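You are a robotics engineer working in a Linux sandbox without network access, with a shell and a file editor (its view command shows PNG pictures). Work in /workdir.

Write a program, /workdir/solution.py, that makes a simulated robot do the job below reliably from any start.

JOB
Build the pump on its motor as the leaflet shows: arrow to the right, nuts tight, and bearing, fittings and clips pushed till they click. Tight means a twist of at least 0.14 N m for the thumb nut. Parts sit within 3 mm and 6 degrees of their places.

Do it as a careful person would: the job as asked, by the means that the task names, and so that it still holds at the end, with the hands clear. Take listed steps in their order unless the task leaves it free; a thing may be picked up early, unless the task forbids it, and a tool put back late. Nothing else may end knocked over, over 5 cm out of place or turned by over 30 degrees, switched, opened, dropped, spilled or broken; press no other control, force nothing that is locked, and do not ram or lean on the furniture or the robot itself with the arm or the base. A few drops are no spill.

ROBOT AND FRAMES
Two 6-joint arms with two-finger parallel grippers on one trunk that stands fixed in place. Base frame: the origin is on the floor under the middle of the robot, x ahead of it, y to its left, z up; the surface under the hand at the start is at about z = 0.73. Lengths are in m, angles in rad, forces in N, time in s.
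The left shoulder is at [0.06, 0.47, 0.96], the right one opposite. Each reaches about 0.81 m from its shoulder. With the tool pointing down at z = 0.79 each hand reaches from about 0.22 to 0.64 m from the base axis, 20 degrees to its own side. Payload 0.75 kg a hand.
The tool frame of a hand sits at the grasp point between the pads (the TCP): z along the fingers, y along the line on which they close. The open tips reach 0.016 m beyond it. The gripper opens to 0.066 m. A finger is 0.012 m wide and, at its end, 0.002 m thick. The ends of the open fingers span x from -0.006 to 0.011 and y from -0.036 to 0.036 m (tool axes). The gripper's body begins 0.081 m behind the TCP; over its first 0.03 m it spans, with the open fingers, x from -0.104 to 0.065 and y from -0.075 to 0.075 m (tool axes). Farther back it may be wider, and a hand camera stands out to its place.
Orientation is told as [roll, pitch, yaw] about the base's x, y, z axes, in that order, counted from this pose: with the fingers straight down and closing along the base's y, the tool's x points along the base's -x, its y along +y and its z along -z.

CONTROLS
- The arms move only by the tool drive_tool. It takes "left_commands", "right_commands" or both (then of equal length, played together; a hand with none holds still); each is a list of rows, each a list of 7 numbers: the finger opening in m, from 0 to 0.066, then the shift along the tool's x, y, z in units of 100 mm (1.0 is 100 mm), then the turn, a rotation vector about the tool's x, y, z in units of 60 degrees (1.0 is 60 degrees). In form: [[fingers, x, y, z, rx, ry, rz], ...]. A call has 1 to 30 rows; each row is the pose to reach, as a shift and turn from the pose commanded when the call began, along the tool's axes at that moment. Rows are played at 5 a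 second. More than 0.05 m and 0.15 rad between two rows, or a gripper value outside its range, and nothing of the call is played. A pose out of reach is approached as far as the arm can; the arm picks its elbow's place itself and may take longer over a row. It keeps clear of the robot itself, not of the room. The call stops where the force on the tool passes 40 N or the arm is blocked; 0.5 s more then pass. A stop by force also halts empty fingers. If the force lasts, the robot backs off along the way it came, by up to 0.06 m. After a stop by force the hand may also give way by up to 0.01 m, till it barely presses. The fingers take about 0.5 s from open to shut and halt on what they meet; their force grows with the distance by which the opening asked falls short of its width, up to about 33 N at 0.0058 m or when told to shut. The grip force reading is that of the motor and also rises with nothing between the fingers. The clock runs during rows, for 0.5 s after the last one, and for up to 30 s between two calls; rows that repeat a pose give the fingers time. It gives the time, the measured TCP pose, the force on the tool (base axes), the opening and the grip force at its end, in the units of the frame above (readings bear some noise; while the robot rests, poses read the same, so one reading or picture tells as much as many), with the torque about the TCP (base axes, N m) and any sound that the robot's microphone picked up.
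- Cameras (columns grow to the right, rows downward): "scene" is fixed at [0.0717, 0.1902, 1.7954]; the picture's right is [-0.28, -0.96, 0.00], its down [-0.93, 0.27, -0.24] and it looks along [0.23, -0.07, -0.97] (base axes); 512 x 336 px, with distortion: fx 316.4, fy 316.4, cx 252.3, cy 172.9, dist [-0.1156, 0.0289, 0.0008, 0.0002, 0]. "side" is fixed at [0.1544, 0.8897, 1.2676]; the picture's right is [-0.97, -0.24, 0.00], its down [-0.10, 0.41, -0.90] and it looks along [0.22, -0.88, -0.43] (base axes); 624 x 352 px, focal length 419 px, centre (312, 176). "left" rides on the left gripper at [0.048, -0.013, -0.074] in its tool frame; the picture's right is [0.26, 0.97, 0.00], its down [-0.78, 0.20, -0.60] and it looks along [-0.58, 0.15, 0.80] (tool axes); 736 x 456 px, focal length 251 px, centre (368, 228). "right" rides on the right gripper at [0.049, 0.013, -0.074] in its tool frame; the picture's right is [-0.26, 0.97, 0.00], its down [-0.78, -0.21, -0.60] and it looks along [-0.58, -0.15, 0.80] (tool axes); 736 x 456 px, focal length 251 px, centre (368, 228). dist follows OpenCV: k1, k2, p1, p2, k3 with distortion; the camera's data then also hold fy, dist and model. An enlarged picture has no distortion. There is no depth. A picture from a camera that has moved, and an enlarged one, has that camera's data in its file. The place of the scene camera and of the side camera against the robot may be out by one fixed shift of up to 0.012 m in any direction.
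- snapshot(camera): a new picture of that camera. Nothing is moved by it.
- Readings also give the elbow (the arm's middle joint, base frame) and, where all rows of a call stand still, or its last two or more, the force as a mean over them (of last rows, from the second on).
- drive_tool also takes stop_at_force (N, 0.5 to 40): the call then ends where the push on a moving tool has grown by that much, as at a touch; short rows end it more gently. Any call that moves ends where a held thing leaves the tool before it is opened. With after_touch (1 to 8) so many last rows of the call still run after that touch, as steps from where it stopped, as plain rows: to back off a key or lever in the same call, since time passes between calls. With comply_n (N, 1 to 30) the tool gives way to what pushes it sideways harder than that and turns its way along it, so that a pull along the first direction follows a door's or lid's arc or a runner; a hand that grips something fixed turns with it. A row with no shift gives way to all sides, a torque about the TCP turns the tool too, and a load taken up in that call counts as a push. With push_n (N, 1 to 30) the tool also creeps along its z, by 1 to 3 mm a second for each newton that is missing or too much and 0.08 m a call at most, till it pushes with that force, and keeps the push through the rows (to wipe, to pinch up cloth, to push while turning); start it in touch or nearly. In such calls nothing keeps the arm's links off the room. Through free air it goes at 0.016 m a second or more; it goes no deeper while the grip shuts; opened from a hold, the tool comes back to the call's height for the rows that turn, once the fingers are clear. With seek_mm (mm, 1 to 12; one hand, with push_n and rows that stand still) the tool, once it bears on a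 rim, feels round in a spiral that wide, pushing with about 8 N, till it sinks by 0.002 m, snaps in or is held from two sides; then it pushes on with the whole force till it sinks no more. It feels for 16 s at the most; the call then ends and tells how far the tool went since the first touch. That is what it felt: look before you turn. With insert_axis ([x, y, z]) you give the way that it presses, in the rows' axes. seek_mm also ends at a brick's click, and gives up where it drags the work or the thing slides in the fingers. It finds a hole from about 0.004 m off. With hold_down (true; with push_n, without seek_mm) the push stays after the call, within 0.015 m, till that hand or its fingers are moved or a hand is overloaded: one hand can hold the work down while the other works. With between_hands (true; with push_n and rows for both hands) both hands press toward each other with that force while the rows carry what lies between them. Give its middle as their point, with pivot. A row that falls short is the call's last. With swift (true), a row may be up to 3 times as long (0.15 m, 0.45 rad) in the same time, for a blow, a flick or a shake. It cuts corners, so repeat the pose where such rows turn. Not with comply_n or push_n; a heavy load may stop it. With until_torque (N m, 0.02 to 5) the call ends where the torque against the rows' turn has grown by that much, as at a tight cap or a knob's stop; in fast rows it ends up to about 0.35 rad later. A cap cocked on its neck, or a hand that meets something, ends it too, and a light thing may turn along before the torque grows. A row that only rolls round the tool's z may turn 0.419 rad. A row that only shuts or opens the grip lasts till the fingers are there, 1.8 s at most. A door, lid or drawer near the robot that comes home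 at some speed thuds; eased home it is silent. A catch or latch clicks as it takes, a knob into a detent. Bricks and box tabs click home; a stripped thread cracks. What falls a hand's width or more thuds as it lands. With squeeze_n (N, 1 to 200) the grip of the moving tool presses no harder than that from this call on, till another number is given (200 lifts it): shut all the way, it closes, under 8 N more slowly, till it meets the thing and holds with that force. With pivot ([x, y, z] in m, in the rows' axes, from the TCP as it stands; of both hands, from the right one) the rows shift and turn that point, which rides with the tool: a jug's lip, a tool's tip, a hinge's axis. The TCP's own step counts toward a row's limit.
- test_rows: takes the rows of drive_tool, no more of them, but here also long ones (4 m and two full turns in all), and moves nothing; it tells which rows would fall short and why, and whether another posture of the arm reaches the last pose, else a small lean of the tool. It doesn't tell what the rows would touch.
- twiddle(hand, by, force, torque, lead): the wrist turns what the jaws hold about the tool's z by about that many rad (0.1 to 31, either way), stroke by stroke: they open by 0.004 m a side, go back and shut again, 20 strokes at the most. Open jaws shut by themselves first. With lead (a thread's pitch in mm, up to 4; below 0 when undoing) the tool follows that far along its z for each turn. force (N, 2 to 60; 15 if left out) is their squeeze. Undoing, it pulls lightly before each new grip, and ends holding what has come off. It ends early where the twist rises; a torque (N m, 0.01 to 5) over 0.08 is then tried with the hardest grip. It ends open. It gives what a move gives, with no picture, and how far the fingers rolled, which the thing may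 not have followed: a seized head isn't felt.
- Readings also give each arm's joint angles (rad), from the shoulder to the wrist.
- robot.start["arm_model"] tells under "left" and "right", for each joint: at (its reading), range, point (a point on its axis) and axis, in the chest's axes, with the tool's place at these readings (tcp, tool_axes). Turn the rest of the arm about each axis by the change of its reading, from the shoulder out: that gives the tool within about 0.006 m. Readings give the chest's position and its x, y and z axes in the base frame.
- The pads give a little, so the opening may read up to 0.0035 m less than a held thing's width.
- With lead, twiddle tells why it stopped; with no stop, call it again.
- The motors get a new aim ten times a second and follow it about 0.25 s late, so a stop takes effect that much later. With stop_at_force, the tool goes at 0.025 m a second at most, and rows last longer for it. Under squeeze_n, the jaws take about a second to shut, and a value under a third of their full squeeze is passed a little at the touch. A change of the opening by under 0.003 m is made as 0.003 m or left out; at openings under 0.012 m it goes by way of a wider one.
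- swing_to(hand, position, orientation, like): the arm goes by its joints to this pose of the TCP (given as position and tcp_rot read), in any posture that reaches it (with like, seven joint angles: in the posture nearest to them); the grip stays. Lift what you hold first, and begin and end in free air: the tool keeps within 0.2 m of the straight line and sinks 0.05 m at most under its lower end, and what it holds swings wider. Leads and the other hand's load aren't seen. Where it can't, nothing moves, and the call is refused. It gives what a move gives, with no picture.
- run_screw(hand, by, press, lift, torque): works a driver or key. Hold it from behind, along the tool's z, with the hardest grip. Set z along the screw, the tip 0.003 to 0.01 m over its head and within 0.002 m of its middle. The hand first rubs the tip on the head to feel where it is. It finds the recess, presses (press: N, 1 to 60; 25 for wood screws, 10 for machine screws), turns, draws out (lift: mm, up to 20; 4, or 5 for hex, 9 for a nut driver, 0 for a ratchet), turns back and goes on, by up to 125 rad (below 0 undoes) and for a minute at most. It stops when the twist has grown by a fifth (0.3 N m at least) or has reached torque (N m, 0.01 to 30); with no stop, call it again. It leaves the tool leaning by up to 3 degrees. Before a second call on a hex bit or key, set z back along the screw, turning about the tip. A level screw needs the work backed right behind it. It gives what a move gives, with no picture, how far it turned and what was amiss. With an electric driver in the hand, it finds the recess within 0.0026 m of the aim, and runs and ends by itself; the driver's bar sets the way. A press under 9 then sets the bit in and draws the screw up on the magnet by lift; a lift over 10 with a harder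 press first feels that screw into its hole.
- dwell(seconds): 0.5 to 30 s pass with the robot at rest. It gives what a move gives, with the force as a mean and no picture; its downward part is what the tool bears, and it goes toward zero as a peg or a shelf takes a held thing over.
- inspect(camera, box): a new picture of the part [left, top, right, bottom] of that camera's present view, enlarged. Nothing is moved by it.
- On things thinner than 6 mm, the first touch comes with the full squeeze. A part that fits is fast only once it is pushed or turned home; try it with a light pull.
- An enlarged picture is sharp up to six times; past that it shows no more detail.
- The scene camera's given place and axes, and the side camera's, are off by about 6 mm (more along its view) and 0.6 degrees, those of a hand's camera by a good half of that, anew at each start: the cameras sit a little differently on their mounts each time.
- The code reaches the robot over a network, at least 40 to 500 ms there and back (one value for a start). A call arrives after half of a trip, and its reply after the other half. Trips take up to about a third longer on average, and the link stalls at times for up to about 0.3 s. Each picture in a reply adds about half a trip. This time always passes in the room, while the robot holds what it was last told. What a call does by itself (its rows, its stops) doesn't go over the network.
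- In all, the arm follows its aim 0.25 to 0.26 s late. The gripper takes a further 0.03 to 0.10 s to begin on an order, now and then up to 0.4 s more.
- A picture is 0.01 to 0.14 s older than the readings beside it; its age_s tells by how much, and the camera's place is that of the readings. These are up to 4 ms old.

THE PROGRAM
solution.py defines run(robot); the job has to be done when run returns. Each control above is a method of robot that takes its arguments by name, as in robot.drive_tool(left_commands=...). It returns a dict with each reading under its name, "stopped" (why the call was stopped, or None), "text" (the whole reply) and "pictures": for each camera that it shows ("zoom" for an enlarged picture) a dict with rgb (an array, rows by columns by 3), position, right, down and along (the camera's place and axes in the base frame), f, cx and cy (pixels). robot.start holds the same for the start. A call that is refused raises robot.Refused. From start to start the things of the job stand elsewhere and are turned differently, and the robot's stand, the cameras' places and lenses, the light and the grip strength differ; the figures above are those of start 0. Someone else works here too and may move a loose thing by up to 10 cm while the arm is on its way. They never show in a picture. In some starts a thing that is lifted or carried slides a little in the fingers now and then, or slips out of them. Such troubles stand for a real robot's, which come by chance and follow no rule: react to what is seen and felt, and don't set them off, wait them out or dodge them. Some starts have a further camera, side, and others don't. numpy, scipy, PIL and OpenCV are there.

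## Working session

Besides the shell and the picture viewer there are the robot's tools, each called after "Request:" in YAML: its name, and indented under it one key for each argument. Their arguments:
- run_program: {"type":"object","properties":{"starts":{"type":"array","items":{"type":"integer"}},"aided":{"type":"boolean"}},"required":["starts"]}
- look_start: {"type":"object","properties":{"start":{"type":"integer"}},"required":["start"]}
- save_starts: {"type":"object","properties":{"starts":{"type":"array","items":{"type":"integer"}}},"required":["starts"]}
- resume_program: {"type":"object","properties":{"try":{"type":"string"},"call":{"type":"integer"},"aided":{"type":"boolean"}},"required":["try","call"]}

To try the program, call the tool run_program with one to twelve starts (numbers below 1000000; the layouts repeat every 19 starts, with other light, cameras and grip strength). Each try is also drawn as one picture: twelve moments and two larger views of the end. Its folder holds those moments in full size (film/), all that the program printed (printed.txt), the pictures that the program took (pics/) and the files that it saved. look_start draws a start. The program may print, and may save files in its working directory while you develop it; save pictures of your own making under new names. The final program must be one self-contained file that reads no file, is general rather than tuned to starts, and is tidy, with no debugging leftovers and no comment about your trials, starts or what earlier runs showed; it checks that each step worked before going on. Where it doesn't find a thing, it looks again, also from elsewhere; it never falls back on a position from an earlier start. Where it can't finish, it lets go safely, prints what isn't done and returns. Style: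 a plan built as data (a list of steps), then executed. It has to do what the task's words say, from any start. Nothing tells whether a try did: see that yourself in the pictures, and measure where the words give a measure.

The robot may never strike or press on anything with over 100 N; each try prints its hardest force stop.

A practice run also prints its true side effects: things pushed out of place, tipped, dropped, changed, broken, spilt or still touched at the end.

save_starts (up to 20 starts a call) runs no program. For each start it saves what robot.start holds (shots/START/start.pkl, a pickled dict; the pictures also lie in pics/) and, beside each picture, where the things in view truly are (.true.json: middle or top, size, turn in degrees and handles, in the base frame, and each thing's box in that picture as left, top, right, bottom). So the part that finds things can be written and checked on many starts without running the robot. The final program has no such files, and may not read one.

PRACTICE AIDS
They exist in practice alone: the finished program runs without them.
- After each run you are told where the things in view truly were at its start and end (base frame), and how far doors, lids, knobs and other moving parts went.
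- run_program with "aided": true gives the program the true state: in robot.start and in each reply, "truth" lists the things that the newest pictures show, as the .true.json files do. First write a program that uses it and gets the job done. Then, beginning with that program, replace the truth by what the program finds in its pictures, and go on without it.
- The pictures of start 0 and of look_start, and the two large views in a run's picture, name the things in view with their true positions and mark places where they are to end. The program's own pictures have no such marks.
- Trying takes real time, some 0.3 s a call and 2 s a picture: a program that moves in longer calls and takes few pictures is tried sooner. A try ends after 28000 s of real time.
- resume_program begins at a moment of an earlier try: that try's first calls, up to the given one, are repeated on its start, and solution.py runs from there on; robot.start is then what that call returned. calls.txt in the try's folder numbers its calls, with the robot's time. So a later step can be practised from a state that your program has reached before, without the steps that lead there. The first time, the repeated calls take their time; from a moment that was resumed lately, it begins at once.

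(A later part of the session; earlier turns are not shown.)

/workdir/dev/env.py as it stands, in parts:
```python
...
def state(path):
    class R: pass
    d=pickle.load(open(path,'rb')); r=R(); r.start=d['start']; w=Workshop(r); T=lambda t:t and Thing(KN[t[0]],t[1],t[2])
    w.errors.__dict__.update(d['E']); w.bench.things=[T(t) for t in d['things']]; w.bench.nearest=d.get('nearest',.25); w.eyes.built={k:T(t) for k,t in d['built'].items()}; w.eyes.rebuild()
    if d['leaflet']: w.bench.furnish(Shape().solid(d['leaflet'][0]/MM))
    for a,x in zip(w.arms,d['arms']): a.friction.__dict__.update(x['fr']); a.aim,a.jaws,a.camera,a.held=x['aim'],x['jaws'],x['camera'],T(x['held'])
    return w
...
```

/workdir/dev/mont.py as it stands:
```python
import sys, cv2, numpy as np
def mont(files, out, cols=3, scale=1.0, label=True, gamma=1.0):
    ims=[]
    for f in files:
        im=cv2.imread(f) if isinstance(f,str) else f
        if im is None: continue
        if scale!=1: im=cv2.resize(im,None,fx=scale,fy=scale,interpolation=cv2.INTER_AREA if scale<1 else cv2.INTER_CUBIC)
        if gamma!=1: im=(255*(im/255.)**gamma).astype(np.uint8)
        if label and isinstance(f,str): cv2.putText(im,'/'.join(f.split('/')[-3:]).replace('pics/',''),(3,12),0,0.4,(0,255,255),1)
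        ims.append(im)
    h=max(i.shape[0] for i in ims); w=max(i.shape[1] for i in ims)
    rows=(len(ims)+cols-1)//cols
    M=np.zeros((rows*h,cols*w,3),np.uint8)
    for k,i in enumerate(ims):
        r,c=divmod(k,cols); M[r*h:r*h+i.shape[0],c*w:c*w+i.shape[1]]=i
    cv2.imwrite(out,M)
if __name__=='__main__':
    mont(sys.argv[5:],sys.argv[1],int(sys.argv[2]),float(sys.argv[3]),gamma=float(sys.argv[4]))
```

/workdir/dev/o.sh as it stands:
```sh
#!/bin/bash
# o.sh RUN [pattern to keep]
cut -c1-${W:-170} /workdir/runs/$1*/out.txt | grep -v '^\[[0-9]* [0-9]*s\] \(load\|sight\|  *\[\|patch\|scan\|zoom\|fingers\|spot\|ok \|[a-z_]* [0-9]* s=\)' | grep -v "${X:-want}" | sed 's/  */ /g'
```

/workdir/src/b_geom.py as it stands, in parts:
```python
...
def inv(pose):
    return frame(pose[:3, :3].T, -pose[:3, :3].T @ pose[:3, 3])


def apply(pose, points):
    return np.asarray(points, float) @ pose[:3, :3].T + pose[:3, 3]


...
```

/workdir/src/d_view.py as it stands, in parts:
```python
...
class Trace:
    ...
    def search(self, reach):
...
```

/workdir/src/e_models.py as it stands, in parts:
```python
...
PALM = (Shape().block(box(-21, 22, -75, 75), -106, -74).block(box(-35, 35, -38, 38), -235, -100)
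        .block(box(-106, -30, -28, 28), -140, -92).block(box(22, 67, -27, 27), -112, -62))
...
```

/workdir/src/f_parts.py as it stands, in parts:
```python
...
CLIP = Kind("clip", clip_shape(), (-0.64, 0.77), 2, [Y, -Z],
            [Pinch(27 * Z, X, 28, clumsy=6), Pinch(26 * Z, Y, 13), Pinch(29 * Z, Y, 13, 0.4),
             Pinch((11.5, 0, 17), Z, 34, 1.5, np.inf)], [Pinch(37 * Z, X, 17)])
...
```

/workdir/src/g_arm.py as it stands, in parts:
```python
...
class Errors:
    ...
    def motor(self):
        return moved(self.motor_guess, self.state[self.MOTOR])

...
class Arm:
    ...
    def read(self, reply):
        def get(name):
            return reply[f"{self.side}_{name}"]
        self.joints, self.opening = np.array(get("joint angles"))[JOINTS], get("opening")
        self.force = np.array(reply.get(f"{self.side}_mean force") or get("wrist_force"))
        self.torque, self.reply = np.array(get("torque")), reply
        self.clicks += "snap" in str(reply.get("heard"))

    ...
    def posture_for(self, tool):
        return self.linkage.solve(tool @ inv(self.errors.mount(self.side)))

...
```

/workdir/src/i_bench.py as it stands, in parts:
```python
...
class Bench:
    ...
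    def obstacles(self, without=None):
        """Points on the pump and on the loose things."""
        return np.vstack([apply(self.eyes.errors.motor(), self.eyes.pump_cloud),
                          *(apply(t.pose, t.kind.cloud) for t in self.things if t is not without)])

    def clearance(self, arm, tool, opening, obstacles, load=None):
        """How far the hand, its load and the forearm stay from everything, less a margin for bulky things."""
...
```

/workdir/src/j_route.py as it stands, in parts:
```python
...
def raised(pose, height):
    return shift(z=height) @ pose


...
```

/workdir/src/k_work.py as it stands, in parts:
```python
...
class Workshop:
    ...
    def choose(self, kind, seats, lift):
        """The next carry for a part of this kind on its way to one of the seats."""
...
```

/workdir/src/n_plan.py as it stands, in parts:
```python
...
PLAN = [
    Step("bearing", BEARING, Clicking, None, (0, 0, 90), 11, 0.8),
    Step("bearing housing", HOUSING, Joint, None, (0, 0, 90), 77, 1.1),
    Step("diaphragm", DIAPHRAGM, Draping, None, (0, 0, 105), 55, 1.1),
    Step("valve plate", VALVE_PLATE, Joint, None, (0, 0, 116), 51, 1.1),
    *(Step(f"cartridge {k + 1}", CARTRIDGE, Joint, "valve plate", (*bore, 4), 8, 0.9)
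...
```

Request:
run_program:
  starts: [0,12]
  aided: true

```text
start 0: the program ran to its end; ended at 2733 s after 1336 calls; force stops 20, the hardest at 55 N; side effects: none; picture: runs/044_start0/film.png
truly, at the start (base frame, m): bearing housing middle [0.259, 0.318, 0.741], turned -129.0 degrees; pump diaphragm middle [0.614, 0.382, 0.735], turned 68.0 degrees; valve plate middle [0.376, 0.145, 0.736], turned -18.0 degrees; valve cartridge middle [0.248, 0.166, 0.739], turned -177.0 degrees; valve cartridge middle [0.295, 0.192, 0.739], turned 119.0 degrees; valve cartridge middle [0.541, 0.153, 0.739], turned 93.0 degrees; valve cartridge middle [0.386, -0.007, 0.736], turned -105.0 degrees; pump cover middle [0.27, -0.081, 0.745], turned -123.0 degrees; drive bearing middle [0.349, -0.015, 0.737], turned 174.0 degrees; thumb nut middle [0.363, -0.102, 0.737], turned 104.0 degrees; thumb nut middle [0.344, -0.186, 0.737], turned 27.0 degrees; thumb nut middle [0.477, -0.168, 0.737], turned -171.0 degrees; thumb nut middle [0.41, -0.11, 0.737], turned 145.0 degrees; port fitting middle [0.505, 0.257, 0.742], turned 76.0 degrees; port clip middle [0.561, -0.21, 0.737], turned 168.0 degrees; port fitting middle [0.311, -0.244, 0.742], turned 54.0 degrees
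truly, at the end (base frame, m): bearing housing middle [0.461, -0.001, 0.833], turned -90.0 degrees; pump diaphragm middle [0.461, 0.001, 0.842], turned 0.0 degrees; valve plate middle [0.46, 0.0, 0.854], turned 0.0 degrees; valve cartridge middle [0.46, -0.016, 0.861], turned -92.0 degrees; valve cartridge middle [0.46, 0.016, 0.862], turned -126.0 degrees; valve cartridge middle [0.476, 0.0, 0.862], turned 128.0 degrees; valve cartridge middle [0.444, -0.001, 0.862], turned 90.0 degrees; pump cover middle [0.459, 0.0, 0.875], turned -90.0 degrees; drive bearing middle [0.46, 0.0, 0.829], turned -103.0 degrees; thumb nut middle [0.482, 0.022, 0.897], turned 176.0 degrees; thumb nut middle [0.482, -0.022, 0.897], turned -96.0 degrees; thumb nut middle [0.438, -0.022, 0.897], turned -55.0 degrees; thumb nut middle [0.438, 0.022, 0.897], turned -100.0 degrees; port fitting middle [0.459, 0.057, 0.874], turned 1.0 degrees; port clip middle [0.506, -0.165, 0.737], turned 166.0 degrees; port fitting middle [0.46, -0.057, 0.874], turned 1.0 degrees

start 12: the program ran to its end; ended at 543 s after 352 calls; force stops 0; side effects: none; picture: runs/044_start12/film.png
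truly, at the start (base frame, m): bearing housing middle [0.333, 0.129, 0.741], turned 177.0 degrees; pump diaphragm middle [0.654, 0.439, 0.735], turned 61.0 degrees; valve plate middle [0.33, 0.612, 0.736], turned 161.0 degrees; valve cartridge middle [0.374, 0.346, 0.736], turned -31.0 degrees; valve cartridge middle [0.475, 0.292, 0.739], turned 48.0 degrees; valve cartridge middle [0.359, 0.194, 0.739], turned 121.0 degrees; valve cartridge middle [0.555, 0.097, 0.739], turned 148.0 degrees; pump cover middle [0.514, 0.022, 0.745], turned 42.0 degrees; drive bearing middle [0.306, 0.251, 0.737], turned 70.0 degrees; thumb nut middle [0.297, -0.047, 0.737], turned 63.0 degrees; thumb nut middle [0.273, 0.072, 0.737], turned 15.0 degrees; thumb nut middle [0.373, 0.027, 0.737], turned 51.0 degrees; thumb nut middle [0.459, -0.093, 0.737], turned 175.0 degrees; port fitting middle [0.435, 0.587, 0.742], turned 127.0 degrees; port clip middle [0.4, -0.06, 0.737], turned -172.0 degrees; port fitting middle [0.324, -0.11, 0.742], turned 92.0 degrees
truly, at the end (base frame, m): bearing housing middle [0.459, 0.151, 0.833], turned -180.0 degrees; pump diaphragm middle [0.46, 0.151, 0.842], turned -90.0 degrees; valve plate middle [0.461, 0.151, 0.854], turned -180.0 degrees; valve cartridge middle [0.46, 0.135, 0.865], turned -161.0 degrees; valve cartridge middle [0.476, 0.151, 0.863], turned -2.0 degrees; valve cartridge middle [0.46, 0.167, 0.861], turned 174.0 degrees; valve cartridge middle [0.555, 0.097, 0.739], turned 148.0 degrees; pump cover middle [0.514, 0.022, 0.745], turned 42.0 degrees; drive bearing middle [0.46, 0.15, 0.829], turned -92.0 degrees; thumb nut middle [0.297, -0.047, 0.737], turned 63.0 degrees; thumb nut middle [0.273, 0.072, 0.737],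 turned 15.0 degrees; thumb nut middle [0.373, 0.027, 0.737], turned 51.0 degrees; thumb nut middle [0.459, -0.093, 0.737], turned 175.0 degrees; port fitting middle [0.435, 0.587, 0.742], turned 127.0 degrees; port clip middle [0.4, -0.06, 0.737], turned -172.0 degrees; port fitting middle [0.324, -0.11, 0.742], turned 92.0 degrees
```

```bash
cd /workdir; X='want\|mark\|BEND\|   J \|twist\|miss\|grip\|held\| tip \| read ' W=170 dev/o.sh 044_start0 | tail -150
```

```text
[45 79s] leaflet [646.44 110.05 -20. ] 108.20274696499109
[91 152s] EXTRA clip [ 457.22 -251.41 734.18]
[91 152s] EXTRA holder [391.19 273.05 731.67]
[91 152s] SAVED survey call 91 clock None
[91 152s] STEP bearing
[91 154s] LEG bearing right 38 True 1.7 [346.75 -16.04 736.44] [457.49 0.11 822.31]
[121 207s] ROBOT drive_tool None [('heard', 'snap')]
[125 212s] CHECK bearing [-0.11 -0.04 0.8 0.26 -0.17 -0. ]
[126 213s] SAVED bearing call 126 clock None
[126 213s] STEP bearing housing
[126 213s] LEG bearing housing left 22 True 0.41 [256.55 317.9 739.97] [457.41 0.26 822.55]
[152 263s] CHECK bearing housing [ 0.04 -0.84 0.28 0.42 -0.07 0.06]
[153 264s] SAVED bearing_housing call 153 clock None
[153 264s] STEP diaphragm
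[153 264s] LEG diaphragm left 22 True 0.98 [614.34 382.25 735.17] [457.31 0.73 842.37]
[178 315s] CHECK diaphragm [-0.29 0.91 0.04 -0.1 -0.07 -0.16]
[179 316s] SAVED diaphragm call 179 clock None
[179 316s] STEP valve plate
[179 316s] LEG valve plate left 22 True 0.63 [375.47 145.46 735.27] [457.38 0.59 848.53]
[203 358s] CHECK valve plate [-0.69 0.97 0.37 -0.26 -0.05 -0.14]
[204 359s] SAVED valve_plate call 204 clock None
[204 359s] STEP cartridge 1
[204 360s] LEG cartridge left 22 True 1.96 [537.9 151.03 738.87] [472.8 1.17 852.37]
[235 430s] CHECK cartridge 1 [0.39 0.03 0.95 0.2 0.4 0. ]
[236 431s] SAVED cartridge_1 call 236 clock None
[236 431s] STEP cartridge 2
[236 431s] LEG cartridge left 15 True 1.04 [292.87 191.04 738.9 ] [456.74 17.37 852.61]
[267 521s] CHECK cartridge 2 [ 0.3 -0. 0.64 -0.9 0. 0. ]
[268 522s] SAVED cartridge_2 call 268 clock None
[268 522s] STEP cartridge 3
[268 523s] LEG cartridge left 22 True 1.91 [244.89 164.49 739.21] [456.57 -14.62 852.63]
[308 639s] CHECK cartridge 3 [-0.48 -0.15 -1.03 0.7 0.51 -0. ]
[309 640s] SAVED cartridge_3 call 309 clock None
[309 640s] STEP cartridge 4
[309 643s] LEG cartridge right 128 False 6.27 [385.04 -7.88 733.47] [ 372. -292.79 736. ]
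[329 687s] LEG cartridge right 52 True 3.64 [ 367.53 -286.23 736.4 ] [440.73 1.49 852.68]
[341 705s] SETBACK the right arm was stopped on its way
[342 706s] SAVED setback1 call 342 clock None
[348 714s] LEG cartridge right 15 True 1.69 [ 380.62 -279.32 737.85] [440.68 1.42 852.76]
[378 785s] CHECK cartridge 4 [-0.1 0.23 1. -0.17 -0.58 0. ]
[379 786s] SAVED cartridge_4 call 379 clock None
[379 786s] STEP cover
[379 786s] LEG cover left 30 True 0.24 [267.76 -82.05 746.2 ] [457.26 0.31 860.76]
[416 890s] CHECK cover [-0.01 -0.43 0.57 -0.37 0.28 0.01]
[417 891s] SAVED cover call 417 clock None
[417 891s] STEP thumb nut 1
[417 891s] LEG thumb nut left 22 True 0.02 [ 361.2 -102.6 737.03] [479.27 22.29 890.77]
[440 937s] STROKES left 29.99999999999999 19
[592 1255s] TIGHT [0. 0. 0. 0. 0. 0. 0. 0. 0. 0. 0.14 0. 0. 0. 0. 0. 0.24 0.18] 6.358333333333329
[593 1256s] CHECK thumb nut 1 [ 0.26 -0.06 -0.41 -0.21 0.36 -0. ]
[594 1257s] SAVED thumb_nut_1 call 594 clock None
[594 1257s] STEP thumb nut 2
[594 1257s] LEG thumb nut right 15 True 0.03 [ 474.31 -169.16 736.28] [435.75 -22.2 890.83]
[620 1301s] STROKES right 24.000000000000004 23
[733 1619s] TIGHT [0. 0. 0. 0. 0. 0. 0. 0. 0. 0. 0. 0. 0.25 0.26 0.28] 6.280555555555555
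[734 1620s] CHECK thumb nut 2 [ 0.03 -0.06 -0.78 -1.99 -1.96 0. ]
[735 1621s] SAVED thumb_nut_2 call 735 clock None
[735 1621s] STEP thumb nut 3
[735 1621s] LEG thumb nut right 22 True 0.11 [ 408.43 -111.25 735.87] [435.65 21.76 890.84]
[760 1671s] STROKES left 24.000000000000004 23
[916 1979s] TIGHT [0. 0. 0. 0. 0. 0. 0. 0. 0. 0.13 0. 0. 0. 0.18 0.27 0.27] 6.39722222222222
[917 1980s] CHECK thumb nut 3 [-0.02 0.33 -0.69 -0.6 0.07 -0. ]
[918 1981s] SAVED thumb_nut_3 call 918 clock None
[918 1981s] STEP thumb nut 4
[918 1981s] LEG thumb nut right 22 True 0.16 [ 341.71 -187.02 736.32] [479.56 -22. 890.73]
[943 2032s] STROKES right 29.99999999999999 19
[1117 2415s] TIGHT [0. 0. 0. 0. 0. 0. 0. 0. 0. 0. 0. 0. 0. 0. 0. 0. 0.32 0.16 0.17] 6.766666666666661
[1118 2416s] CHECK thumb nut 4 [ 0.67 -0.49 0.1 -2.59 -1.24 0. ]
[1119 2416s] SAVED thumb_nut_4 call 1119 clock None
[1119 2416s] STEP fitting 1
[1119 2416s] LEG fitting right -82 True 0.87 [ 308.45 -244.69 744.9 ] [457.34 -30. 875.67]
[1151 2527s] ROBOT drive_tool None [('heard', 'snap')]
[1155 2538s] CHECK fitting 1 [ 1.08 -0.69 -0.15 0. 0.31 0.09]
[1156 2539s] SAVED fitting_1 call 1156 clock None
[1156 2539s] STEP fitting 2
[1156 2539s] LEG fitting left -98 True 3.0 [501.41 253.2 744.71] [457.04 30.04 875.71]
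[1189 2617s] ROBOT drive_tool None [('heard', 'snap')]
[1193 2626s] CHECK fitting 2 [-0.84 -0.16 0.38 -0.13 -0.41 0.69]
[1194 2626s] SAVED fitting_2 call 1194 clock None
[1194 2626s] STEP clip 1
[1194 2627s] LEG clip right 52 False 5.35 [ 457.22 -251.41 734.18] [273. -96. 730.]
[1212 2658s] LEG clip right 7 True 1.74 [273.13 -95.38 747.92] [457.38 -39.98 866.79]
[1241 2733s] ROBOT drive_tool None [('heard', 'snap')]
[1245 2743s] CHECK clip 1 [-0.46 -0.03 -0.85 0.1 0.84 -0.04]
[1246 2744s] SAVED clip_1 call 1246 clock None
[1246 2744s] STEP clip 2
[1246 2744s] LEG clip right 52 False 5.52 [ 559.87 -211.99 735.4 ] [273. -96. 730.]
[1254 2758s] SETBACK the clip isn't where it was
[1255 2759s] SAVED setback2 call 1255 clock None
[1261 2769s] LEG clip right 52 False 5.5 [ 507.23 -165.88 734.77] [273. -96. 730.]
[1267 2796s] ROBOT drive_tool stopped in row 4 (right hand): the force on the tool passed its limit at 48 N (the readings are from after the stop); the commanded pose 
[1269 2805s] ROBOT drive_tool stopped in row 5 (right hand): the force on the tool passed its limit at 48 N (the readings are from after the stop); the commanded pose 
[1271 2813s] ROBOT drive_tool stopped in row 5 (right hand): the force on the tool passed its limit at 51 N (the readings are from after the stop); the commanded pose 
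[1273 2826s] ROBOT drive_tool stopped in row 6 (right hand): the force on the tool passed its limit at 55 N (the readings are from after the stop); the commanded pose 
[1274 2828s] SETBACK the fingers don't get round the clip
[1275 2831s] SAVED setback3 call 1275 clock None
[1275 2831s] LEG clip right 52 False 5.5 [ 503.81 -164.7 736.6 ] [273. -96. 730.]
[1281 2865s] ROBOT drive_tool stopped in row 4 (right hand): the force on the tool passed its limit at 50 N (the readings are from after the stop); the commanded pose 
[1283 2877s] ROBOT drive_tool stopped in row 5 (right hand): the force on the tool passed its limit at 52 N (the readings are from after the stop); the commanded pose 
[1285 2889s] ROBOT drive_tool stopped in row 6 (right hand): the force on the tool passed its limit at 49 N (the readings are from after the stop); the commanded pose 
[1287 2901s] ROBOT drive_tool stopped in row 6 (right hand): the force on the tool passed its limit at 51 N (the readings are from after the stop); the commanded pose 
[1288 2902s] SETBACK the fingers don't get round the clip
[1289 2905s] SAVED setback4 call 1289 clock None
[1289 2906s] LEG clip right 52 False 5.5 [ 503.81 -163.49 736.1 ] [273. -96. 730.]
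[1296 2943s] ROBOT drive_tool stopped in row 5 (right hand): the force on the tool passed its limit at 50 N (the readings are from after the stop); the commanded pose 
[1298 2954s] ROBOT drive_tool stopped in row 5 (right hand): the force on the tool passed its limit at 48 N (the readings are from after the stop); the commanded pose 
[1300 2965s] ROBOT drive_tool stopped in row 6 (right hand): the force on the tool passed its limit at 53 N (the readings are from after the stop); the commanded pose 
[1302 2976s] ROBOT drive_tool stopped in row 6 (right hand): the force on the tool passed its limit at 52 N (the readings are from after the stop); the commanded pose 
[1303 2978s] SETBACK the fingers don't get round the clip
[1304 2981s] SAVED setback5 call 1304 clock None
[1304 2981s] LEG clip right 52 False 5.5 [ 503.79 -163.34 736.39] [273. -96. 730.]
[1310 3011s] ROBOT drive_tool stopped in row 4 (right hand): the force on the tool passed its limit at 52 N (the readings are from after the stop); the commanded pose 
[1312 3021s] ROBOT drive_tool stopped in row 5 (right hand): the force on the tool passed its limit at 53 N (the readings are from after the stop); the commanded pose 
[1314 3033s] ROBOT drive_tool stopped in row 5 (right hand): the force on the tool passed its limit at 55 N (the readings are from after the stop); the commanded pose 
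[1316 3044s] ROBOT drive_tool stopped in row 6 (right hand): the force on the tool passed its limit at 54 N (the readings are from after the stop); the commanded pose 
[1317 3046s] SETBACK the fingers don't get round the clip
[1318 3049s] SAVED setback6 call 1318 clock None
[1318 3050s] LEG clip right 52 False 5.5 [ 502.92 -163.62 736.37] [273. -96. 730.]
[1325 3089s] ROBOT drive_tool stopped in row 5 (right hand): the force on the tool passed its limit at 49 N (the readings are from after the stop); the commanded pose 
[1327 3101s] ROBOT drive_tool stopped in row 5 (right hand): the force on the tool passed its limit at 52 N (the readings are from after the stop); the commanded pose 
[1329 3113s] ROBOT drive_tool stopped in row 6 (right hand): the force on the tool passed its limit at 52 N (the readings are from after the stop); the commanded pose 
[1331 3124s] ROBOT drive_tool stopped in row 6 (right hand): the force on the tool passed its limit at 44 N (the readings are from after the stop); the commanded pose 
[1332 3126s] SETBACK the fingers don't get round the clip
[1333 3129s] SAVED setback7 call 1333 clock None
[1333 3129s] FAILED the fingers don't get round the clip
```

```bash
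cd /workdir; X='want\|mark\|BEND' W=150 dev/o.sh 044_start12 | awk '/STEP cartridge 1/,0' | head -120
```

```text
[232 369s] STEP cartridge 1
[232 370s] LEG cartridge left 0 True 0.34 [478.05 299.57 738.94] [478.41 156.13 852.16]
[238 379s] miss [-1.65 -0.43 24.22]
[240 381s] miss [ 0.05 -1.05 0.12]
[241 382s] grip 0.0104 31.2
[243 385s] held [ 0.64 0.91 0.22 0.23 0.22 -0. ] [ 0.69 -0.18 0.34 0.4 0.2 -0. ]
[245 392s] J [-2.6 -1.7 56.3 0.4 -0.4 -0. ] F [ 0. -0. 0.] [([0.473, 0.148, 0.918], -2.0, 0)]
[247 394s] J [ 0.7 0.5 57.1 0.4 0. 0. ] F [-0. 0. -0.] [([0.476, 0.151, 0.919], -2.0, 1)]
[249 397s] J [ 0.2 0.2 13.2 0.3 0.4 0. ] F [ 2. -0. 0.] [([0.476, 0.151, 0.875], -2.0, 1)]
[251 403s] J [ 0.9 0.3 3.6 1.8 0.1 -0. ] F [ 1. -0. -0.] [([0.476, 0.15, 0.865], -2.0, 1)]
[253 416s] J [ 0.8 -0.6 2.9 -1.5 -0.4 0. ] F [ 1. -0. 2.] [([0.477, 0.15, 0.865], -2.0, 3)]
[255 425s] J [-0.1 0.7 1.4 0.6 -0. 0. ] F [-0. 0. 5.] [([0.475, 0.151, 0.863], -2.0, 2)]
[259 431s] CHECK cartridge 1 [-0.09 0.08 0.36 -0.27 -0.01 -0. ]
[260 432s] SAVED cartridge_1 call 260 clock None
[260 432s] STEP cartridge 2
[260 433s] LEG cartridge left 7 True 0.46 [362.51 196.89 738.88] [462.52 172.25 852.33]
[266 441s] miss [ 3.81 -0.56 24.62]
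[268 443s] miss [ 1.07 -0.39 -0.53]
[269 444s] grip 0.0107 32.0
[271 448s] held [ 0.19 0.52 1.28 0.21 2.96 -0.04] [ 1.23 0.16 0.75 0.1 2.83 -0.02]
[273 455s] J [-1.5 -0.8 56.3 -0.3 0.2 -0. ] F [ 0. -1. 0.] [([0.475, 0.151, 0.863], -2.0, 2), ([0.459, 0.165, 0.919], 174.0, 3)]
[275 459s] J [ 0.1 -0.7 12.8 0.1 -0.1 0. ] F [ 0. -1. 0.] [([0.475, 0.151, 0.863], -2.0, 2), ([0.459, 0.167, 0.876], 174.0, 3)]
[277 465s] J [0.3 0.2 4.4 0.4 0. 0. ] F [ 1. 0. -0.] [([0.475, 0.151, 0.864], -2.0, 1), ([0.459, 0.167, 0.868], 174.0, 3)]
[279 473s] J [ 0.5 -0.5 2. -0. 0.1 0. ] F [0. 0. 1.] [([0.476, 0.151, 0.863], -2.0, 2), ([0.459, 0.167, 0.865], 174.0, 3)]
[281 483s] J [ 0.5 -0.2 1.3 -0. -0. 0. ] F [ 1. -1. 4.] [([0.475, 0.151, 0.863], -2.0, 2), ([0.459, 0.167, 0.864], 174.0, 3)]
[285 495s] CHECK cartridge 2 [-0.42 0.55 2.08 -1.08 -2.07 0. ]
[285 496s] PUSH left 0.0 0.002
[290 503s] tip [0.13 0.57 3.59]
[294 519s] read [-0.6 -1.29 -3.47]
[295 521s] pushed 4 [ 1.78 -0.54 5.48] [-0.7 -1.43 -3.51]
[296 531s] read [-0.57 -1.43 -5.5 ]
[297 532s] pushed 8 [ 1.67 -1.29 9.49] [-0.6 -1.39 -5.63]
[301 542s] CHECK cartridge 2 [-0.61 0.65 -0.58 -0.94 -0.87 0. ]
[302 542s] SAVED cartridge_2 call 302 clock None
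[302 542s] STEP cartridge 3
[302 545s] LEG cartridge left -45 True 4.33 [375.77 351.85 735.31] [462.54 140.19 852.47]
[308 555s] miss [18.12 -0.81 17.5 ]
[310 557s] miss [ 0.48 0.74 -0.28]
[311 558s] grip 0.0107 31.8
[313 561s] held [ 0.18 -0.74 0.33 -0.1 0.38 -0.1 ] [ 0.62 -0.01 -0. -0.06 0.05 -0.06]
[316 575s] J [-2.2 1.1 52.8 -0.2 0.4 -0. ] F [-1. 0. -1.] [([0.459, 0.137, 0.915], -161.0, 1), ([0.475, 0.151, 0.863], -2.0, 2), ([0.459, 0.167,
[318 578s] J [-0. 0.8 13.7 -0.5 0. -0. ] F [-1. -0. 0.] [([0.46, 0.135, 0.876], -161.0, 0), ([0.475, 0.151, 0.863], -2.0, 2), ([0.459, 0.167, 
[320 585s] J [ 0.2 -0.4 5.1 -0.7 -0.2 -0. ] F [-0. 2. -0.] [([0.459, 0.134, 0.867], -161.0, 1), ([0.475, 0.151, 0.863], -2.0, 2), ([0.459, 0.167,
[322 594s] J [ 0.3 -0.2 5.2 0.6 -0.3 0. ] F [-1. 3. 1.] [([0.459, 0.135, 0.867], -161.0, 2), ([0.475, 0.151, 0.863], -2.0, 2), ([0.459, 0.167,
[324 599s] J [ 0.2 -1.5 10.5 -0.2 0.1 -0. ] F [ 0. -1. 0.] [([0.459, 0.135, 0.874], -161.0, 1), ([0.475, 0.151, 0.869], -2.0, 6), ([0.459, 0.167,
[326 603s] J [ 0.2 -2.4 12.2 -1.1 -0.3 0. ] F [ 0. -0. -0.] [([0.459, 0.135, 0.876], -161.0, 1), ([0.475, 0.152, 0.871], -2.0, 6), ([0.459, 0.167,
[328 606s] J [ 0.4 -2.5 13.8 0.2 -0.2 0. ] F [-0. 1. -1.] [([0.459, 0.135, 0.877], -161.0, 2), ([0.475, 0.152, 0.872], -2.0, 5), ([0.459, 0.167,
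[330 609s] J [ 0.4 -3. 12.5 0.3 0.5 0. ] F [-0. 2. -1.] [([0.459, 0.135, 0.877], -161.0, 2), ([0.475, 0.152, 0.872], -2.0, 5), ([0.459, 0.167,
[332 614s] J [-0.2 -0.3 7.1 0.6 0.2 -0. ] F [-4. 2. 2.] [([0.46, 0.135, 0.87], -161.0, 2), ([0.475, 0.152, 0.865], -2.0, 5), ([0.459, 0.167, 0
[334 623s] J [ 0. 0.6 4.7 0.2 -0.3 0. ] F [-2. 2. 2.] [([0.461, 0.135, 0.867], -161.0, 1), ([0.476, 0.151, 0.863], -2.0, 2), ([0.46, 0.167, 
[336 632s] J [ 0. 0.7 4.3 0.2 -0.3 -0. ] F [-5. 3. 2.] [([0.461, 0.135, 0.867], -161.0, 1), ([0.476, 0.152, 0.863], -2.0, 2), ([0.46, 0.167, 
[338 638s] J [ 0.1 0.7 4.4 0.2 -0. -0. ] F [-1. 1. 6.] [([0.461, 0.135, 0.867], -161.0, 1), ([0.476, 0.152, 0.863], -2.0, 2), ([0.46, 0.167, 
[343 651s] CHECK cartridge 3 [ 0.27 0.1 1.9 -0.64 0.23 -0. ]
[344 652s] SAVED cartridge_3 call 344 clock None
[344 652s] STEP cartridge 4
[344 653s] SETBACK there is no way to take the cartridge
[345 654s] SAVED setback2 call 345 clock None
[345 656s] SETBACK there is no way to take the cartridge
[346 657s] SAVED setback3 call 346 clock None
[346 658s] SETBACK there is no way to take the cartridge
[347 659s] SAVED setback4 call 347 clock None
[347 661s] SETBACK there is no way to take the cartridge
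[348 662s] SAVED setback5 call 348 clock None
[348 663s] SETBACK there is no way to take the cartridge
[349 664s] SAVED setback6 call 349 clock None
[349 665s] SETBACK there is no way to take the cartridge
[350 667s] SAVED setback7 call 350 clock None
[350 667s] FAILED there is no way to take the cartridge
```

```bash
cd /workdir; X='want\|mark\|BEND' W=150 dev/o.sh 044_start0 | awk '/STEP clip 2/,0' | head -24; grep -n 'sight\|clip\|zoom' runs/044_start0/out.txt | awk -F'[][ ]+' '$2>=1246 && $2<=1275' | cut -c1-140; ls runs/044_start0/fits | tail -60 | head -30 | tr '\n' ' '
```

```text
[1246 2744s] STEP clip 2
[1246 2744s] LEG clip right 52 False 5.52 [ 559.87 -211.99 735.4 ] [273. -96. 730.]
[1254 2758s] SETBACK the clip isn't where it was
[1255 2759s] SAVED setback2 call 1255 clock None
[1261 2769s] LEG clip right 52 False 5.5 [ 507.23 -165.88 734.77] [273. -96. 730.]
[1267 2796s] ROBOT drive_tool stopped in row 4 (right hand): the force on the tool passed its limit at 48 N (the readings are from after the stop);
[1268 2798s] miss [-52.07 7.83 57.03]
[1269 2805s] ROBOT drive_tool stopped in row 5 (right hand): the force on the tool passed its limit at 48 N (the readings are from after the stop);
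[1270 2807s] miss [-53.99 12.19 56.62]
[1271 2813s] ROBOT drive_tool stopped in row 5 (right hand): the force on the tool passed its limit at 51 N (the readings are from after the stop);
[1272 2816s] miss [-54.29 16.38 54.5 ]
[1273 2826s] ROBOT drive_tool stopped in row 6 (right hand): the force on the tool passed its limit at 55 N (the readings are from after the stop);
[1274 2828s] miss [-52.37 19.34 52.87]
[1274 2828s] SETBACK the fingers don't get round the clip
[1275 2831s] SAVED setback3 call 1275 clock None
[1275 2831s] LEG clip right 52 False 5.5 [ 503.81 -164.7 736.6 ] [273. -96. 730.]
[1281 2865s] ROBOT drive_tool stopped in row 4 (right hand): the force on the tool passed its limit at 50 N (the readings are from after the stop);
[1282 2867s] miss [-43.31 0.81 51.43]
[1283 2877s] ROBOT drive_tool stopped in row 5 (right hand): the force on the tool passed its limit at 52 N (the readings are from after the stop);
[1284 2879s] miss [-43.83 2.68 50.1 ]
[1285 2889s] ROBOT drive_tool stopped in row 6 (right hand): the force on the tool passed its limit at 49 N (the readings are from after the stop);
[1286 2891s] miss [-44.4 6.05 48.27]
[1287 2901s] ROBOT drive_tool stopped in row 6 (right hand): the force on the tool passed its limit at 51 N (the readings are from after the stop);
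[1288 2902s] miss [-43.84 6.56 47.59]
1152:[1246 2744s] zoom 553 done
1153:[1246 2744s] SAVED clip_1 call 1246 clock None
1154:[1246 2744s] STEP clip 2
1155:[1246 2744s] LEG clip right 52 False 5.52 [ 559.87 -211.99  735.4 ] [273. -96. 730.]
1160:[1252 2755s] sight 556 s=0.76 z=1.2 n=316 [ 574.82 -213.11  737.  ]
1161:[1254 2758s] sight 557 s=0.01 z=0.5 n=308 [ 575.51 -214.1   736.42]
1162:[1254 2758s] sight 558 s=0.01 z=0.4 n=314 [ 575.12 -214.33  734.86]
1163:[1254 2758s] SETBACK the clip isn't where it was
1164:[1255 2759s] zoom 559 setback
1167:[1258 2765s] patch [ 504.01 -164.73  738.  ] 1350 [-0.43  0.6 ] ['clip', 'clip']
1168:[1259 2766s]      [('clip', 0.83), ('clip', 0.48)]
1169:[1259 2766s] clip 561 s=0.83 z=0.6 n=240 [ 523.73 -169.97  734.95]
1182:[1261 2769s] LEG clip right 52 False 5.5 [ 507.23 -165.88  734.77] [273. -96. 730.]
1188:[1266 2790s] sight 566 s=0.75 z=1.3 n=306 [ 520.23 -168.02  736.18]
1190:[1268 2798s] sight 567 s=0.75 z=1.0 n=306 [ 519.71 -168.87  736.09]
1193:[1270 2807s] sight 568 s=0.76 z=1.1 n=245 [ 520.15 -169.76  735.83]
1196:[1272 2816s] sight 569 s=0.76 z=1.0 n=200 [ 518.53 -167.97  736.59]
1199:[1274 2828s] sight 570 s=0.73 z=1.3 n=189 [ 520.71 -169.08  736.9 ]
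1201:[1274 2828s] SETBACK the fingers don't get round the clip
1202:[1275 2831s] zoom 571 setback
1204:[1275 2831s] LEG clip right 52 False 5.5 [ 503.81 -164.7   736.6 ] [273. -96. 730.]
0547_load.jpg 0548_sight.jpg 0549_load.jpg 0550_sight.jpg 0551_sight.jpg 0552_sight.jpg 0553_side_done.jpg 0554_scan.jpg 0555_bearing.jpg 0556_sight.jpg 0557_sight.jpg 0558_sight.jpg 0559_side_setback.jpg 0560_scan.jpg 0561_clip.jpg 0562_cartridge.jpg 0563_bearing.jpg 0564_scan.jpg 0565_cartridge.jpg 0566_sight.jpg 0567_sight.jpg 0568_sight.jpg 0569_sight.jpg 0570_sight.jpg 0571_side_setback.jpg 0572_scan.jpg 0573_cartridge.jpg 0574_sight.jpg 0575_sight.jpg 0576_sight.jpg 
```

```bash
cd /workdir/runs/044_start0; python3 ../../dev/mont.py ../../dev/m.png 3 0.62 1.0 fits/0553* fits/0560* fits/0564* fits/0566* fits/0567* fits/0571*; awk -F'[][ ]+' '$2>=1255 && $2<=1268' out.txt | cut -c1-330
```

```text
[1255 2759s] zoom 559 setback
[1255 2759s] SAVED setback2 call 1255 clock None
[1258 2765s] scan 560 [ 4.58  0.2  -0.31]
[1258 2765s] patch [ 504.01 -164.73  738.  ] 1350 [-0.43  0.6 ] ['clip', 'clip']
[1259 2766s]      [('clip', 0.83), ('clip', 0.48)]
[1259 2766s] clip 561 s=0.83 z=0.6 n=240 [ 523.73 -169.97  734.95]
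[1259 2766s] patch [549.45 -30.06 738.  ] 622 [ 0.27 -0.09] ['bearing', 'cartridge']
[1260 2767s]      [('bearing', 0.12), ('cartridge', 0.15)]
[1260 2767s] cartridge 562 s=0.15 z=1.2 n=60 [525.32 -21.43 735.58]
[1260 2767s] patch [ 811.4  -164.24  738.  ] 352 [ 0.04 -0.11] ['bearing', 'thumb nut']
[1261 2769s]      [('bearing', 0.04), ('thumb nut', 0.03)]
[1261 2769s] bearing 563 s=0.05 z=1.7 n=147 [ 834.75 -171.44  732.34]
[1261 2769s] patch [ 730.97 -155.58  738.  ] 202 [-0.1   0.13] []
[1261 2769s] patch [ 691.6  -141.96  738.  ] 154 [-0.1   0.12] []
[1261 2769s] patch [ 647.95 -127.47  738.  ] 146 [-0.09  0.12] []
[1261 2769s] patch [ 816.97 -200.76  738.  ] 72 [ 0.03 -0.09] []
[1261 2769s] patch [ 734.95 -195.05  738.  ] 49 [ 0.03 -0.1 ] []
[1261 2769s] patch [ 770.79 -204.93  738.  ] 47 [ 0.04 -0.08] []
[1261 2769s] LEG clip right 52 False 5.5 [ 507.23 -165.88  734.77] [273. -96. 730.]
[1264 2783s] scan 564 [ 4.58  0.2  -0.32]
[1264 2783s] patch [561.89 -41.79 738.  ] 123 [ 0.42 -0.09] ['cartridge', 'cartridge']
[1265 2786s]      [('cartridge', 0.12), ('cartridge', 0.14)]
[1265 2786s] cartridge 565 s=0.14 z=0.8 n=103 [565.61 -37.89 735.8 ]
[1265 2786s] patch [ 634.98 -122.6   738.  ] 72 [-0.1   0.13] []
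[1266 2790s] sight 566 s=0.75 z=1.3 n=306 [ 520.23 -168.02  736.18]
[1267 2796s]    ROBOT drive_tool stopped in row 4 (right hand): the force on the tool passed its limit at 48 N (the readings are from after the stop); the commanded pose is now the measured one []
[1268 2798s] sight 567 s=0.75 z=1.0 n=306 [ 519.71 -168.87  736.09]
[1268 2798s]    miss [-52.07   7.83  57.03]
```

View /workdir/dev/m.png

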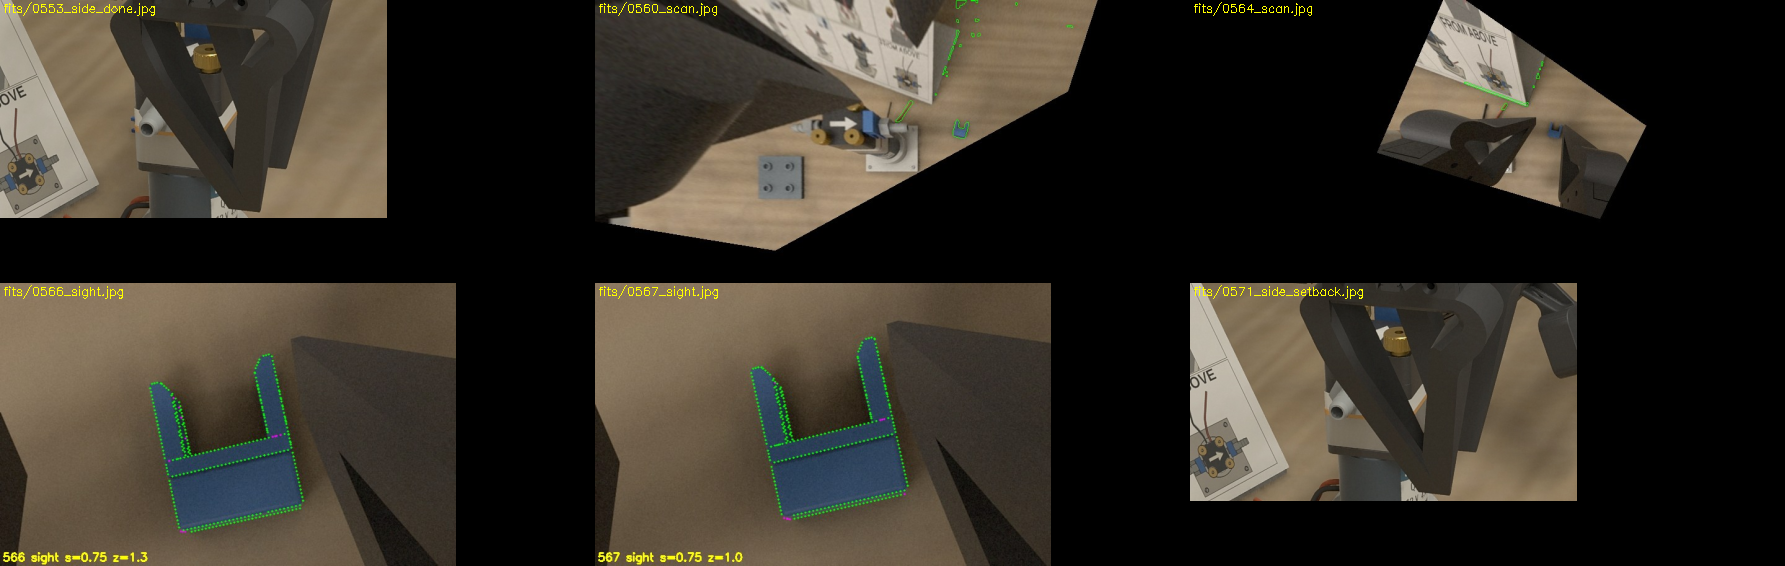

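```bash
cd /workdir; cat > dev/t54.py <<'EOF'
exec(open('/workdir/dev/env.py').read())
w=state('/workdir/runs/044_start0/state_setback3.pkl')
j=PLAN[16].joint(w,PLAN[16])
leg=w.choose(CLIP,w.errors.motor()@j.places,j.lead*Z); a=leg.arm
ob=w.bench.obstacles(leg.thing)
print(leg.pick, w.errors.motor()[:3,3])
for h in np.arange(0,.1,.01):
    T=raised(leg.pick,h); loc=apply(inv(T),ob); 
    d=np.array([(p[:,:3]@loc.T+p[:,3:]).max(axis=0) for p in PALM.solids]); k=np.unravel_index(d.argmin(),d.shape)
    q=a.posture_for(T)
    print(round(h,2),round(w.bench.clearance(a,T,.038,ob)*1000,1),round(d.min()*1000,1),k[0],loc[k[1]]*1000,ob[k[1]]*1000,q)
print(a.linkage.wrist_in_tool)
EOF
python3 dev/t54.py; grep -n '^1267 \|^1264 \|^1262 ' runs/044_start0/calls.txt | cut -c1-300; ls runs/044_start0/film
```

```text
LEG clip right 52 False 5.5 [ 503.806 -164.703  736.599] [273. -96. 730.]
[[ 0.77  -0.239  0.591  0.483]
 [-0.189 -0.971 -0.145 -0.16 ]
 [ 0.609  0.    -0.793  0.748]
 [ 0.     0.     0.     1.   ]] [0.458 0.    0.733]
0.0 6.4 15.3 0 [  29.579  -90.25  -121.008] [455.589 -59.91  861.741] [ 0.84   0.792  1.613 -1.031  0.68  -1.247]
0.01 4.3 9.3 0 [  31.303  -84.302 -114.908] [459.103 -66.899 867.951] [ 0.84   0.768  1.619 -1.012  0.69  -1.272]
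0.02 -1.9 3.1 0 [  25.106  -69.559 -108.895] [454.364 -80.916 869.408] [ 0.84   0.744  1.623 -0.992  0.701 -1.298]
0.03 -8.6 -3.6 0 [  18.369  -71.143 -101.559] [453.888 -79.168 869.487] [ 0.84   0.72   1.626 -0.972  0.712 -1.324]
0.04 -12.8 -7.8 0 [ 14.2   -66.535 -94.234] [453.906 -83.918 871.138] [ 0.84   0.697  1.628 -0.953  0.724 -1.35 ]
0.05 -13.8 -8.8 0 [  9.111 -66.185 -89.899] [452.465 -83.924 874.6  ] [ 0.84   0.675  1.629 -0.933  0.736 -1.376]
0.06 -13.8 -8.8 0 [  3.922 -66.225 -82.874] [452.629 -83.924 875.869] [ 0.84   0.653  1.629 -0.914  0.75  -1.402]
0.07 -8.9 -3.9 0 [ -0.477 -70.998 -77.943] [453.295 -79.172 879.279] [ 0.84   0.632  1.628 -0.896  0.764 -1.428]
0.08 -2.4 2.6 0 [ -8.093 -75.889 -71.438] [452.441 -73.925 879.481] [ 0.84   0.611  1.625 -0.877  0.778 -1.453]
0.09 4.5 9.5 0 [-15.524 -82.681 -64.537] [452.417 -66.925 879.483] [ 0.84   0.591  1.622 -0.859  0.793 -1.479]
[-0.  -0.  -0.2]
1262:1262 2622.2 s drive_tool
1264:1264 2624.2 s snapshot
1267:1267 2627.9 s drive_tool
00_0s.png
01_51s.png
02_138s.png
03_223s.png
04_439s.png
05_677s.png
06_934s.png
07_1151s.png
08_1584s.png
09_1952s.png
10_2531s.png
11_2733s.png
```

```bash
cd /workdir; python3 - <<'EOF'
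import re
L=open('runs/044_start0/out.txt').read().split('\n')
studs={'1':(.482,.022),'2':(.438,-.022),'3':(.438,.022),'4':(.482,-.022)}
cur=None; row=[]
for l in L:
    m=re.search(r'STEP thumb nut (\d)',l)
    if m: cur=m.group(1); print('\nNUT',cur); last=None
    if 'STEP fitting' in l: break
    if ' twist ' in l:
        t=l.split('twist')[1].split()
        tr=eval(l[l.index('] [(')+2:]) if '] [(' in l else []
        me=[x for x in tr if abs(x[0][0]-studs[cur][0])<.006 and abs(x[0][1]-studs[cur][1])<.006]
        F=l[l.index('[',l.index('twist')):l.index(']',l.index('twist'))+1]
        print(f'{t[0]}:{t[1]}',end='')
        if float(t[0])>5.2: print(f'({me[0][1]:.0f},z{me[0][0][2]*1000%100:.0f},Fz{float(F[1:-1].split()[2]):.0f})' if me else '()',end='')
        print(end=' ')
    if 'sight' in l and cur: print('|',end='')
EOF
```

```text
NUT 1
|||||||0.29:-0.011 ||0.53:-0.135 0.64:-0.107 |0.88:-0.055 0.99:-0.089 |1.23:-0.006 1.34:-0.078 ||1.58:-0.07 1.69:0.005 |1.93:-0.002 2.04:0.058 |2.28:-0.03 2.39:-0.041 |||2.63:-0.066 2.74:-0.05 |2.98:-0.033 3.09:-0.058 |3.33:-0.042 3.44:-0.114 |3.68:-0.016 3.79:-0.049 |||4.03:-0.007 4.14:0.142 |||4.38:-0.046 4.49:-0.028 ||4.72:-0.062 4.84:-0.028 ||5.07:-0.097 5.19:-0.046 ||||5.42:-0.066(19,z97,Fz-4) 5.5:-0.041(-9,z97,Fz-4) 5.54:-0.073(-23,z97,Fz-4) |5.62:-0.042(-52,z97,Fz3) 5.7:-0.079(-81,z97,Fz1) 5.77:-0.063(-109,z97,Fz-6) 5.85:0.02(-137,z97,Fz-4) 5.89:-0.006(-151,z97,Fz-4) |||5.97:0.123(-172,z97,Fz2) 6.01:0.243(180,z97,Fz2) 6.05:-0.086(179,z97,Fz3) ||6.12:0.086(178,z97,Fz1) 6.2:0.003(177,z97,Fz2) 6.28:0.148(177,z97,Fz-5) 6.32:0.18(177,z97,Fz-4) 6.36:-0.088(176,z97,Fz-2) ||
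NUT 2
||||||||0.41:0.031 |||0.64:-0.038 0.84:-0.021 ||||1.07:-0.062 1.26:0.08 |1.5:-0.069 1.69:0.044 |1.93:-0.058 2.12:0.01 |2.35:-0.072 2.55:-0.028 |2.78:-0.087 2.98:-0.056 |3.21:-0.09 3.4:-0.001 |3.64:-0.048 3.83:0.015 |4.06:-0.041 4.26:-0.083 |4.49:-0.046 4.69:-0.051 ||4.92:-0.06 5.11:-0.042 |5.35:0.001(176,z97,Fz0) 5.54:0.005(107,z97,Fz-0) |5.62:0.005(81,z97,Fz4) 5.7:-0.029(53,z97,Fz3) 5.78:-0.025(25,z97,Fz0) 5.85:0.024(-3,z97,Fz0) 5.93:0.04(-28,z97,Fz0) 5.97:0.253(-39,z97,Fz-0) |6.05:0.256(-53,z97,Fz1) 6.09:0.022(-54,z97,Fz2) 6.12:0.235(-54,z97,Fz2) |6.2:0.283(-54,z97,Fz0) 6.24:0.023(-55,z97,Fz3) 6.28:0.175(-55,z97,Fz2) ||
NUT 3
|||||||0.29:-0.006 ||||0.53:-0.028 0.72:-0.038 ||||0.95:0.007 1.15:-0.03 ||1.38:-0.032 1.57:0.052 |1.81:-0.072 2.0:-0.006 ||2.24:-0.036 2.43:-0.004 |||2.66:-0.045 2.86:0.051 ||3.09:-0.098 3.29:0.089 |3.52:-0.051 3.71:-0.089 |3.95:-0.072 4.14:-0.008 |4.38:-0.085 4.57:0.127 ||||4.8:-0.033 5.0:-0.023 ||5.23:-0.076(-180,z97,Fz-2) 5.43:-0.039(110,z97,Fz-5) ||||5.5:-0.056(82,z97,Fz2) 5.58:-0.025(53,z97,Fz2) 5.66:-0.08(25,z97,Fz-2) 5.74:0.062(-3,z97,Fz-6) 5.81:-0.002(-32,z97,Fz-6) 5.85:-0.024(-46,z97,Fz-3) ||||5.93:-0.008(-74,z97,Fz-1) 6.01:0.127(-96,z97,Fz1) 6.05:0.064(-96,z97,Fz0) 6.09:0.184(-96,z97,Fz-1) ||6.16:0.199(-98,z97,Fz1) 6.2:0.121(-98,z97,Fz3) 6.24:0.265(-99,z97,Fz4) ||6.32:0.198(-99,z97,Fz5) 6.36:0.164(-99,z97,Fz4) 6.4:0.272(-100,z97,Fz4) ||
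NUT 4
|||||||0.31:0.077 ||||0.54:-0.03 0.66:-0.07 |||0.89:-0.007 1.01:0.017 |||1.24:0.06 1.36:-0.017 |1.59:-0.045 1.71:0.009 ||1.94:0.026 2.06:-0.084 ||2.29:-0.001 2.41:0.003 ||||2.64:-0.027 2.76:-0.004 |2.99:0.003 3.11:0.058 |3.34:-0.024 3.46:-0.023 |3.69:0.043 3.81:-0.022 |||4.04:-0.012 4.16:0.012 |||4.39:-0.081 4.51:-0.06 |4.74:-0.05 4.86:-0.023 |5.09:-0.049 5.21:0.074(-103,z98,Fz3) |5.44:-0.034(173,z97,Fz0) 5.52:-0.074(145,z97,Fz0) 5.56:-0.019(131,z97,Fz0) ||5.64:0.041(100,z97,Fz2) 5.72:-0.007(71,z97,Fz0) 5.79:0.093(43,z97,Fz0) 5.87:0.01(15,z97,Fz0) 5.91:-0.043(0,z97,Fz-0) |||5.99:-0.02(-27,z97,Fz3) 6.07:-0.056(-55,z97,Fz2) 6.14:0.125(-81,z97,Fz0) 6.18:0.323(-91,z97,Fz1) 6.22:0.195(-92,z97,Fz-0) ||6.3:0.052(-94,z97,Fz3) 6.38:0.04(-94,z97,Fz2) 6.46:0.159(-95,z97,Fz0) 6.49:0.068(-95,z97,Fz-0) 6.53:0.12(-95,z97,Fz-1) ||6.61:0.071(-96,z97,Fz3) 6.69:0.114(-96,z97,Fz0) 6.73:0.133(-96,z97,Fz-0) 6.77:0.168(-96,z97,Fz-0) ||
```

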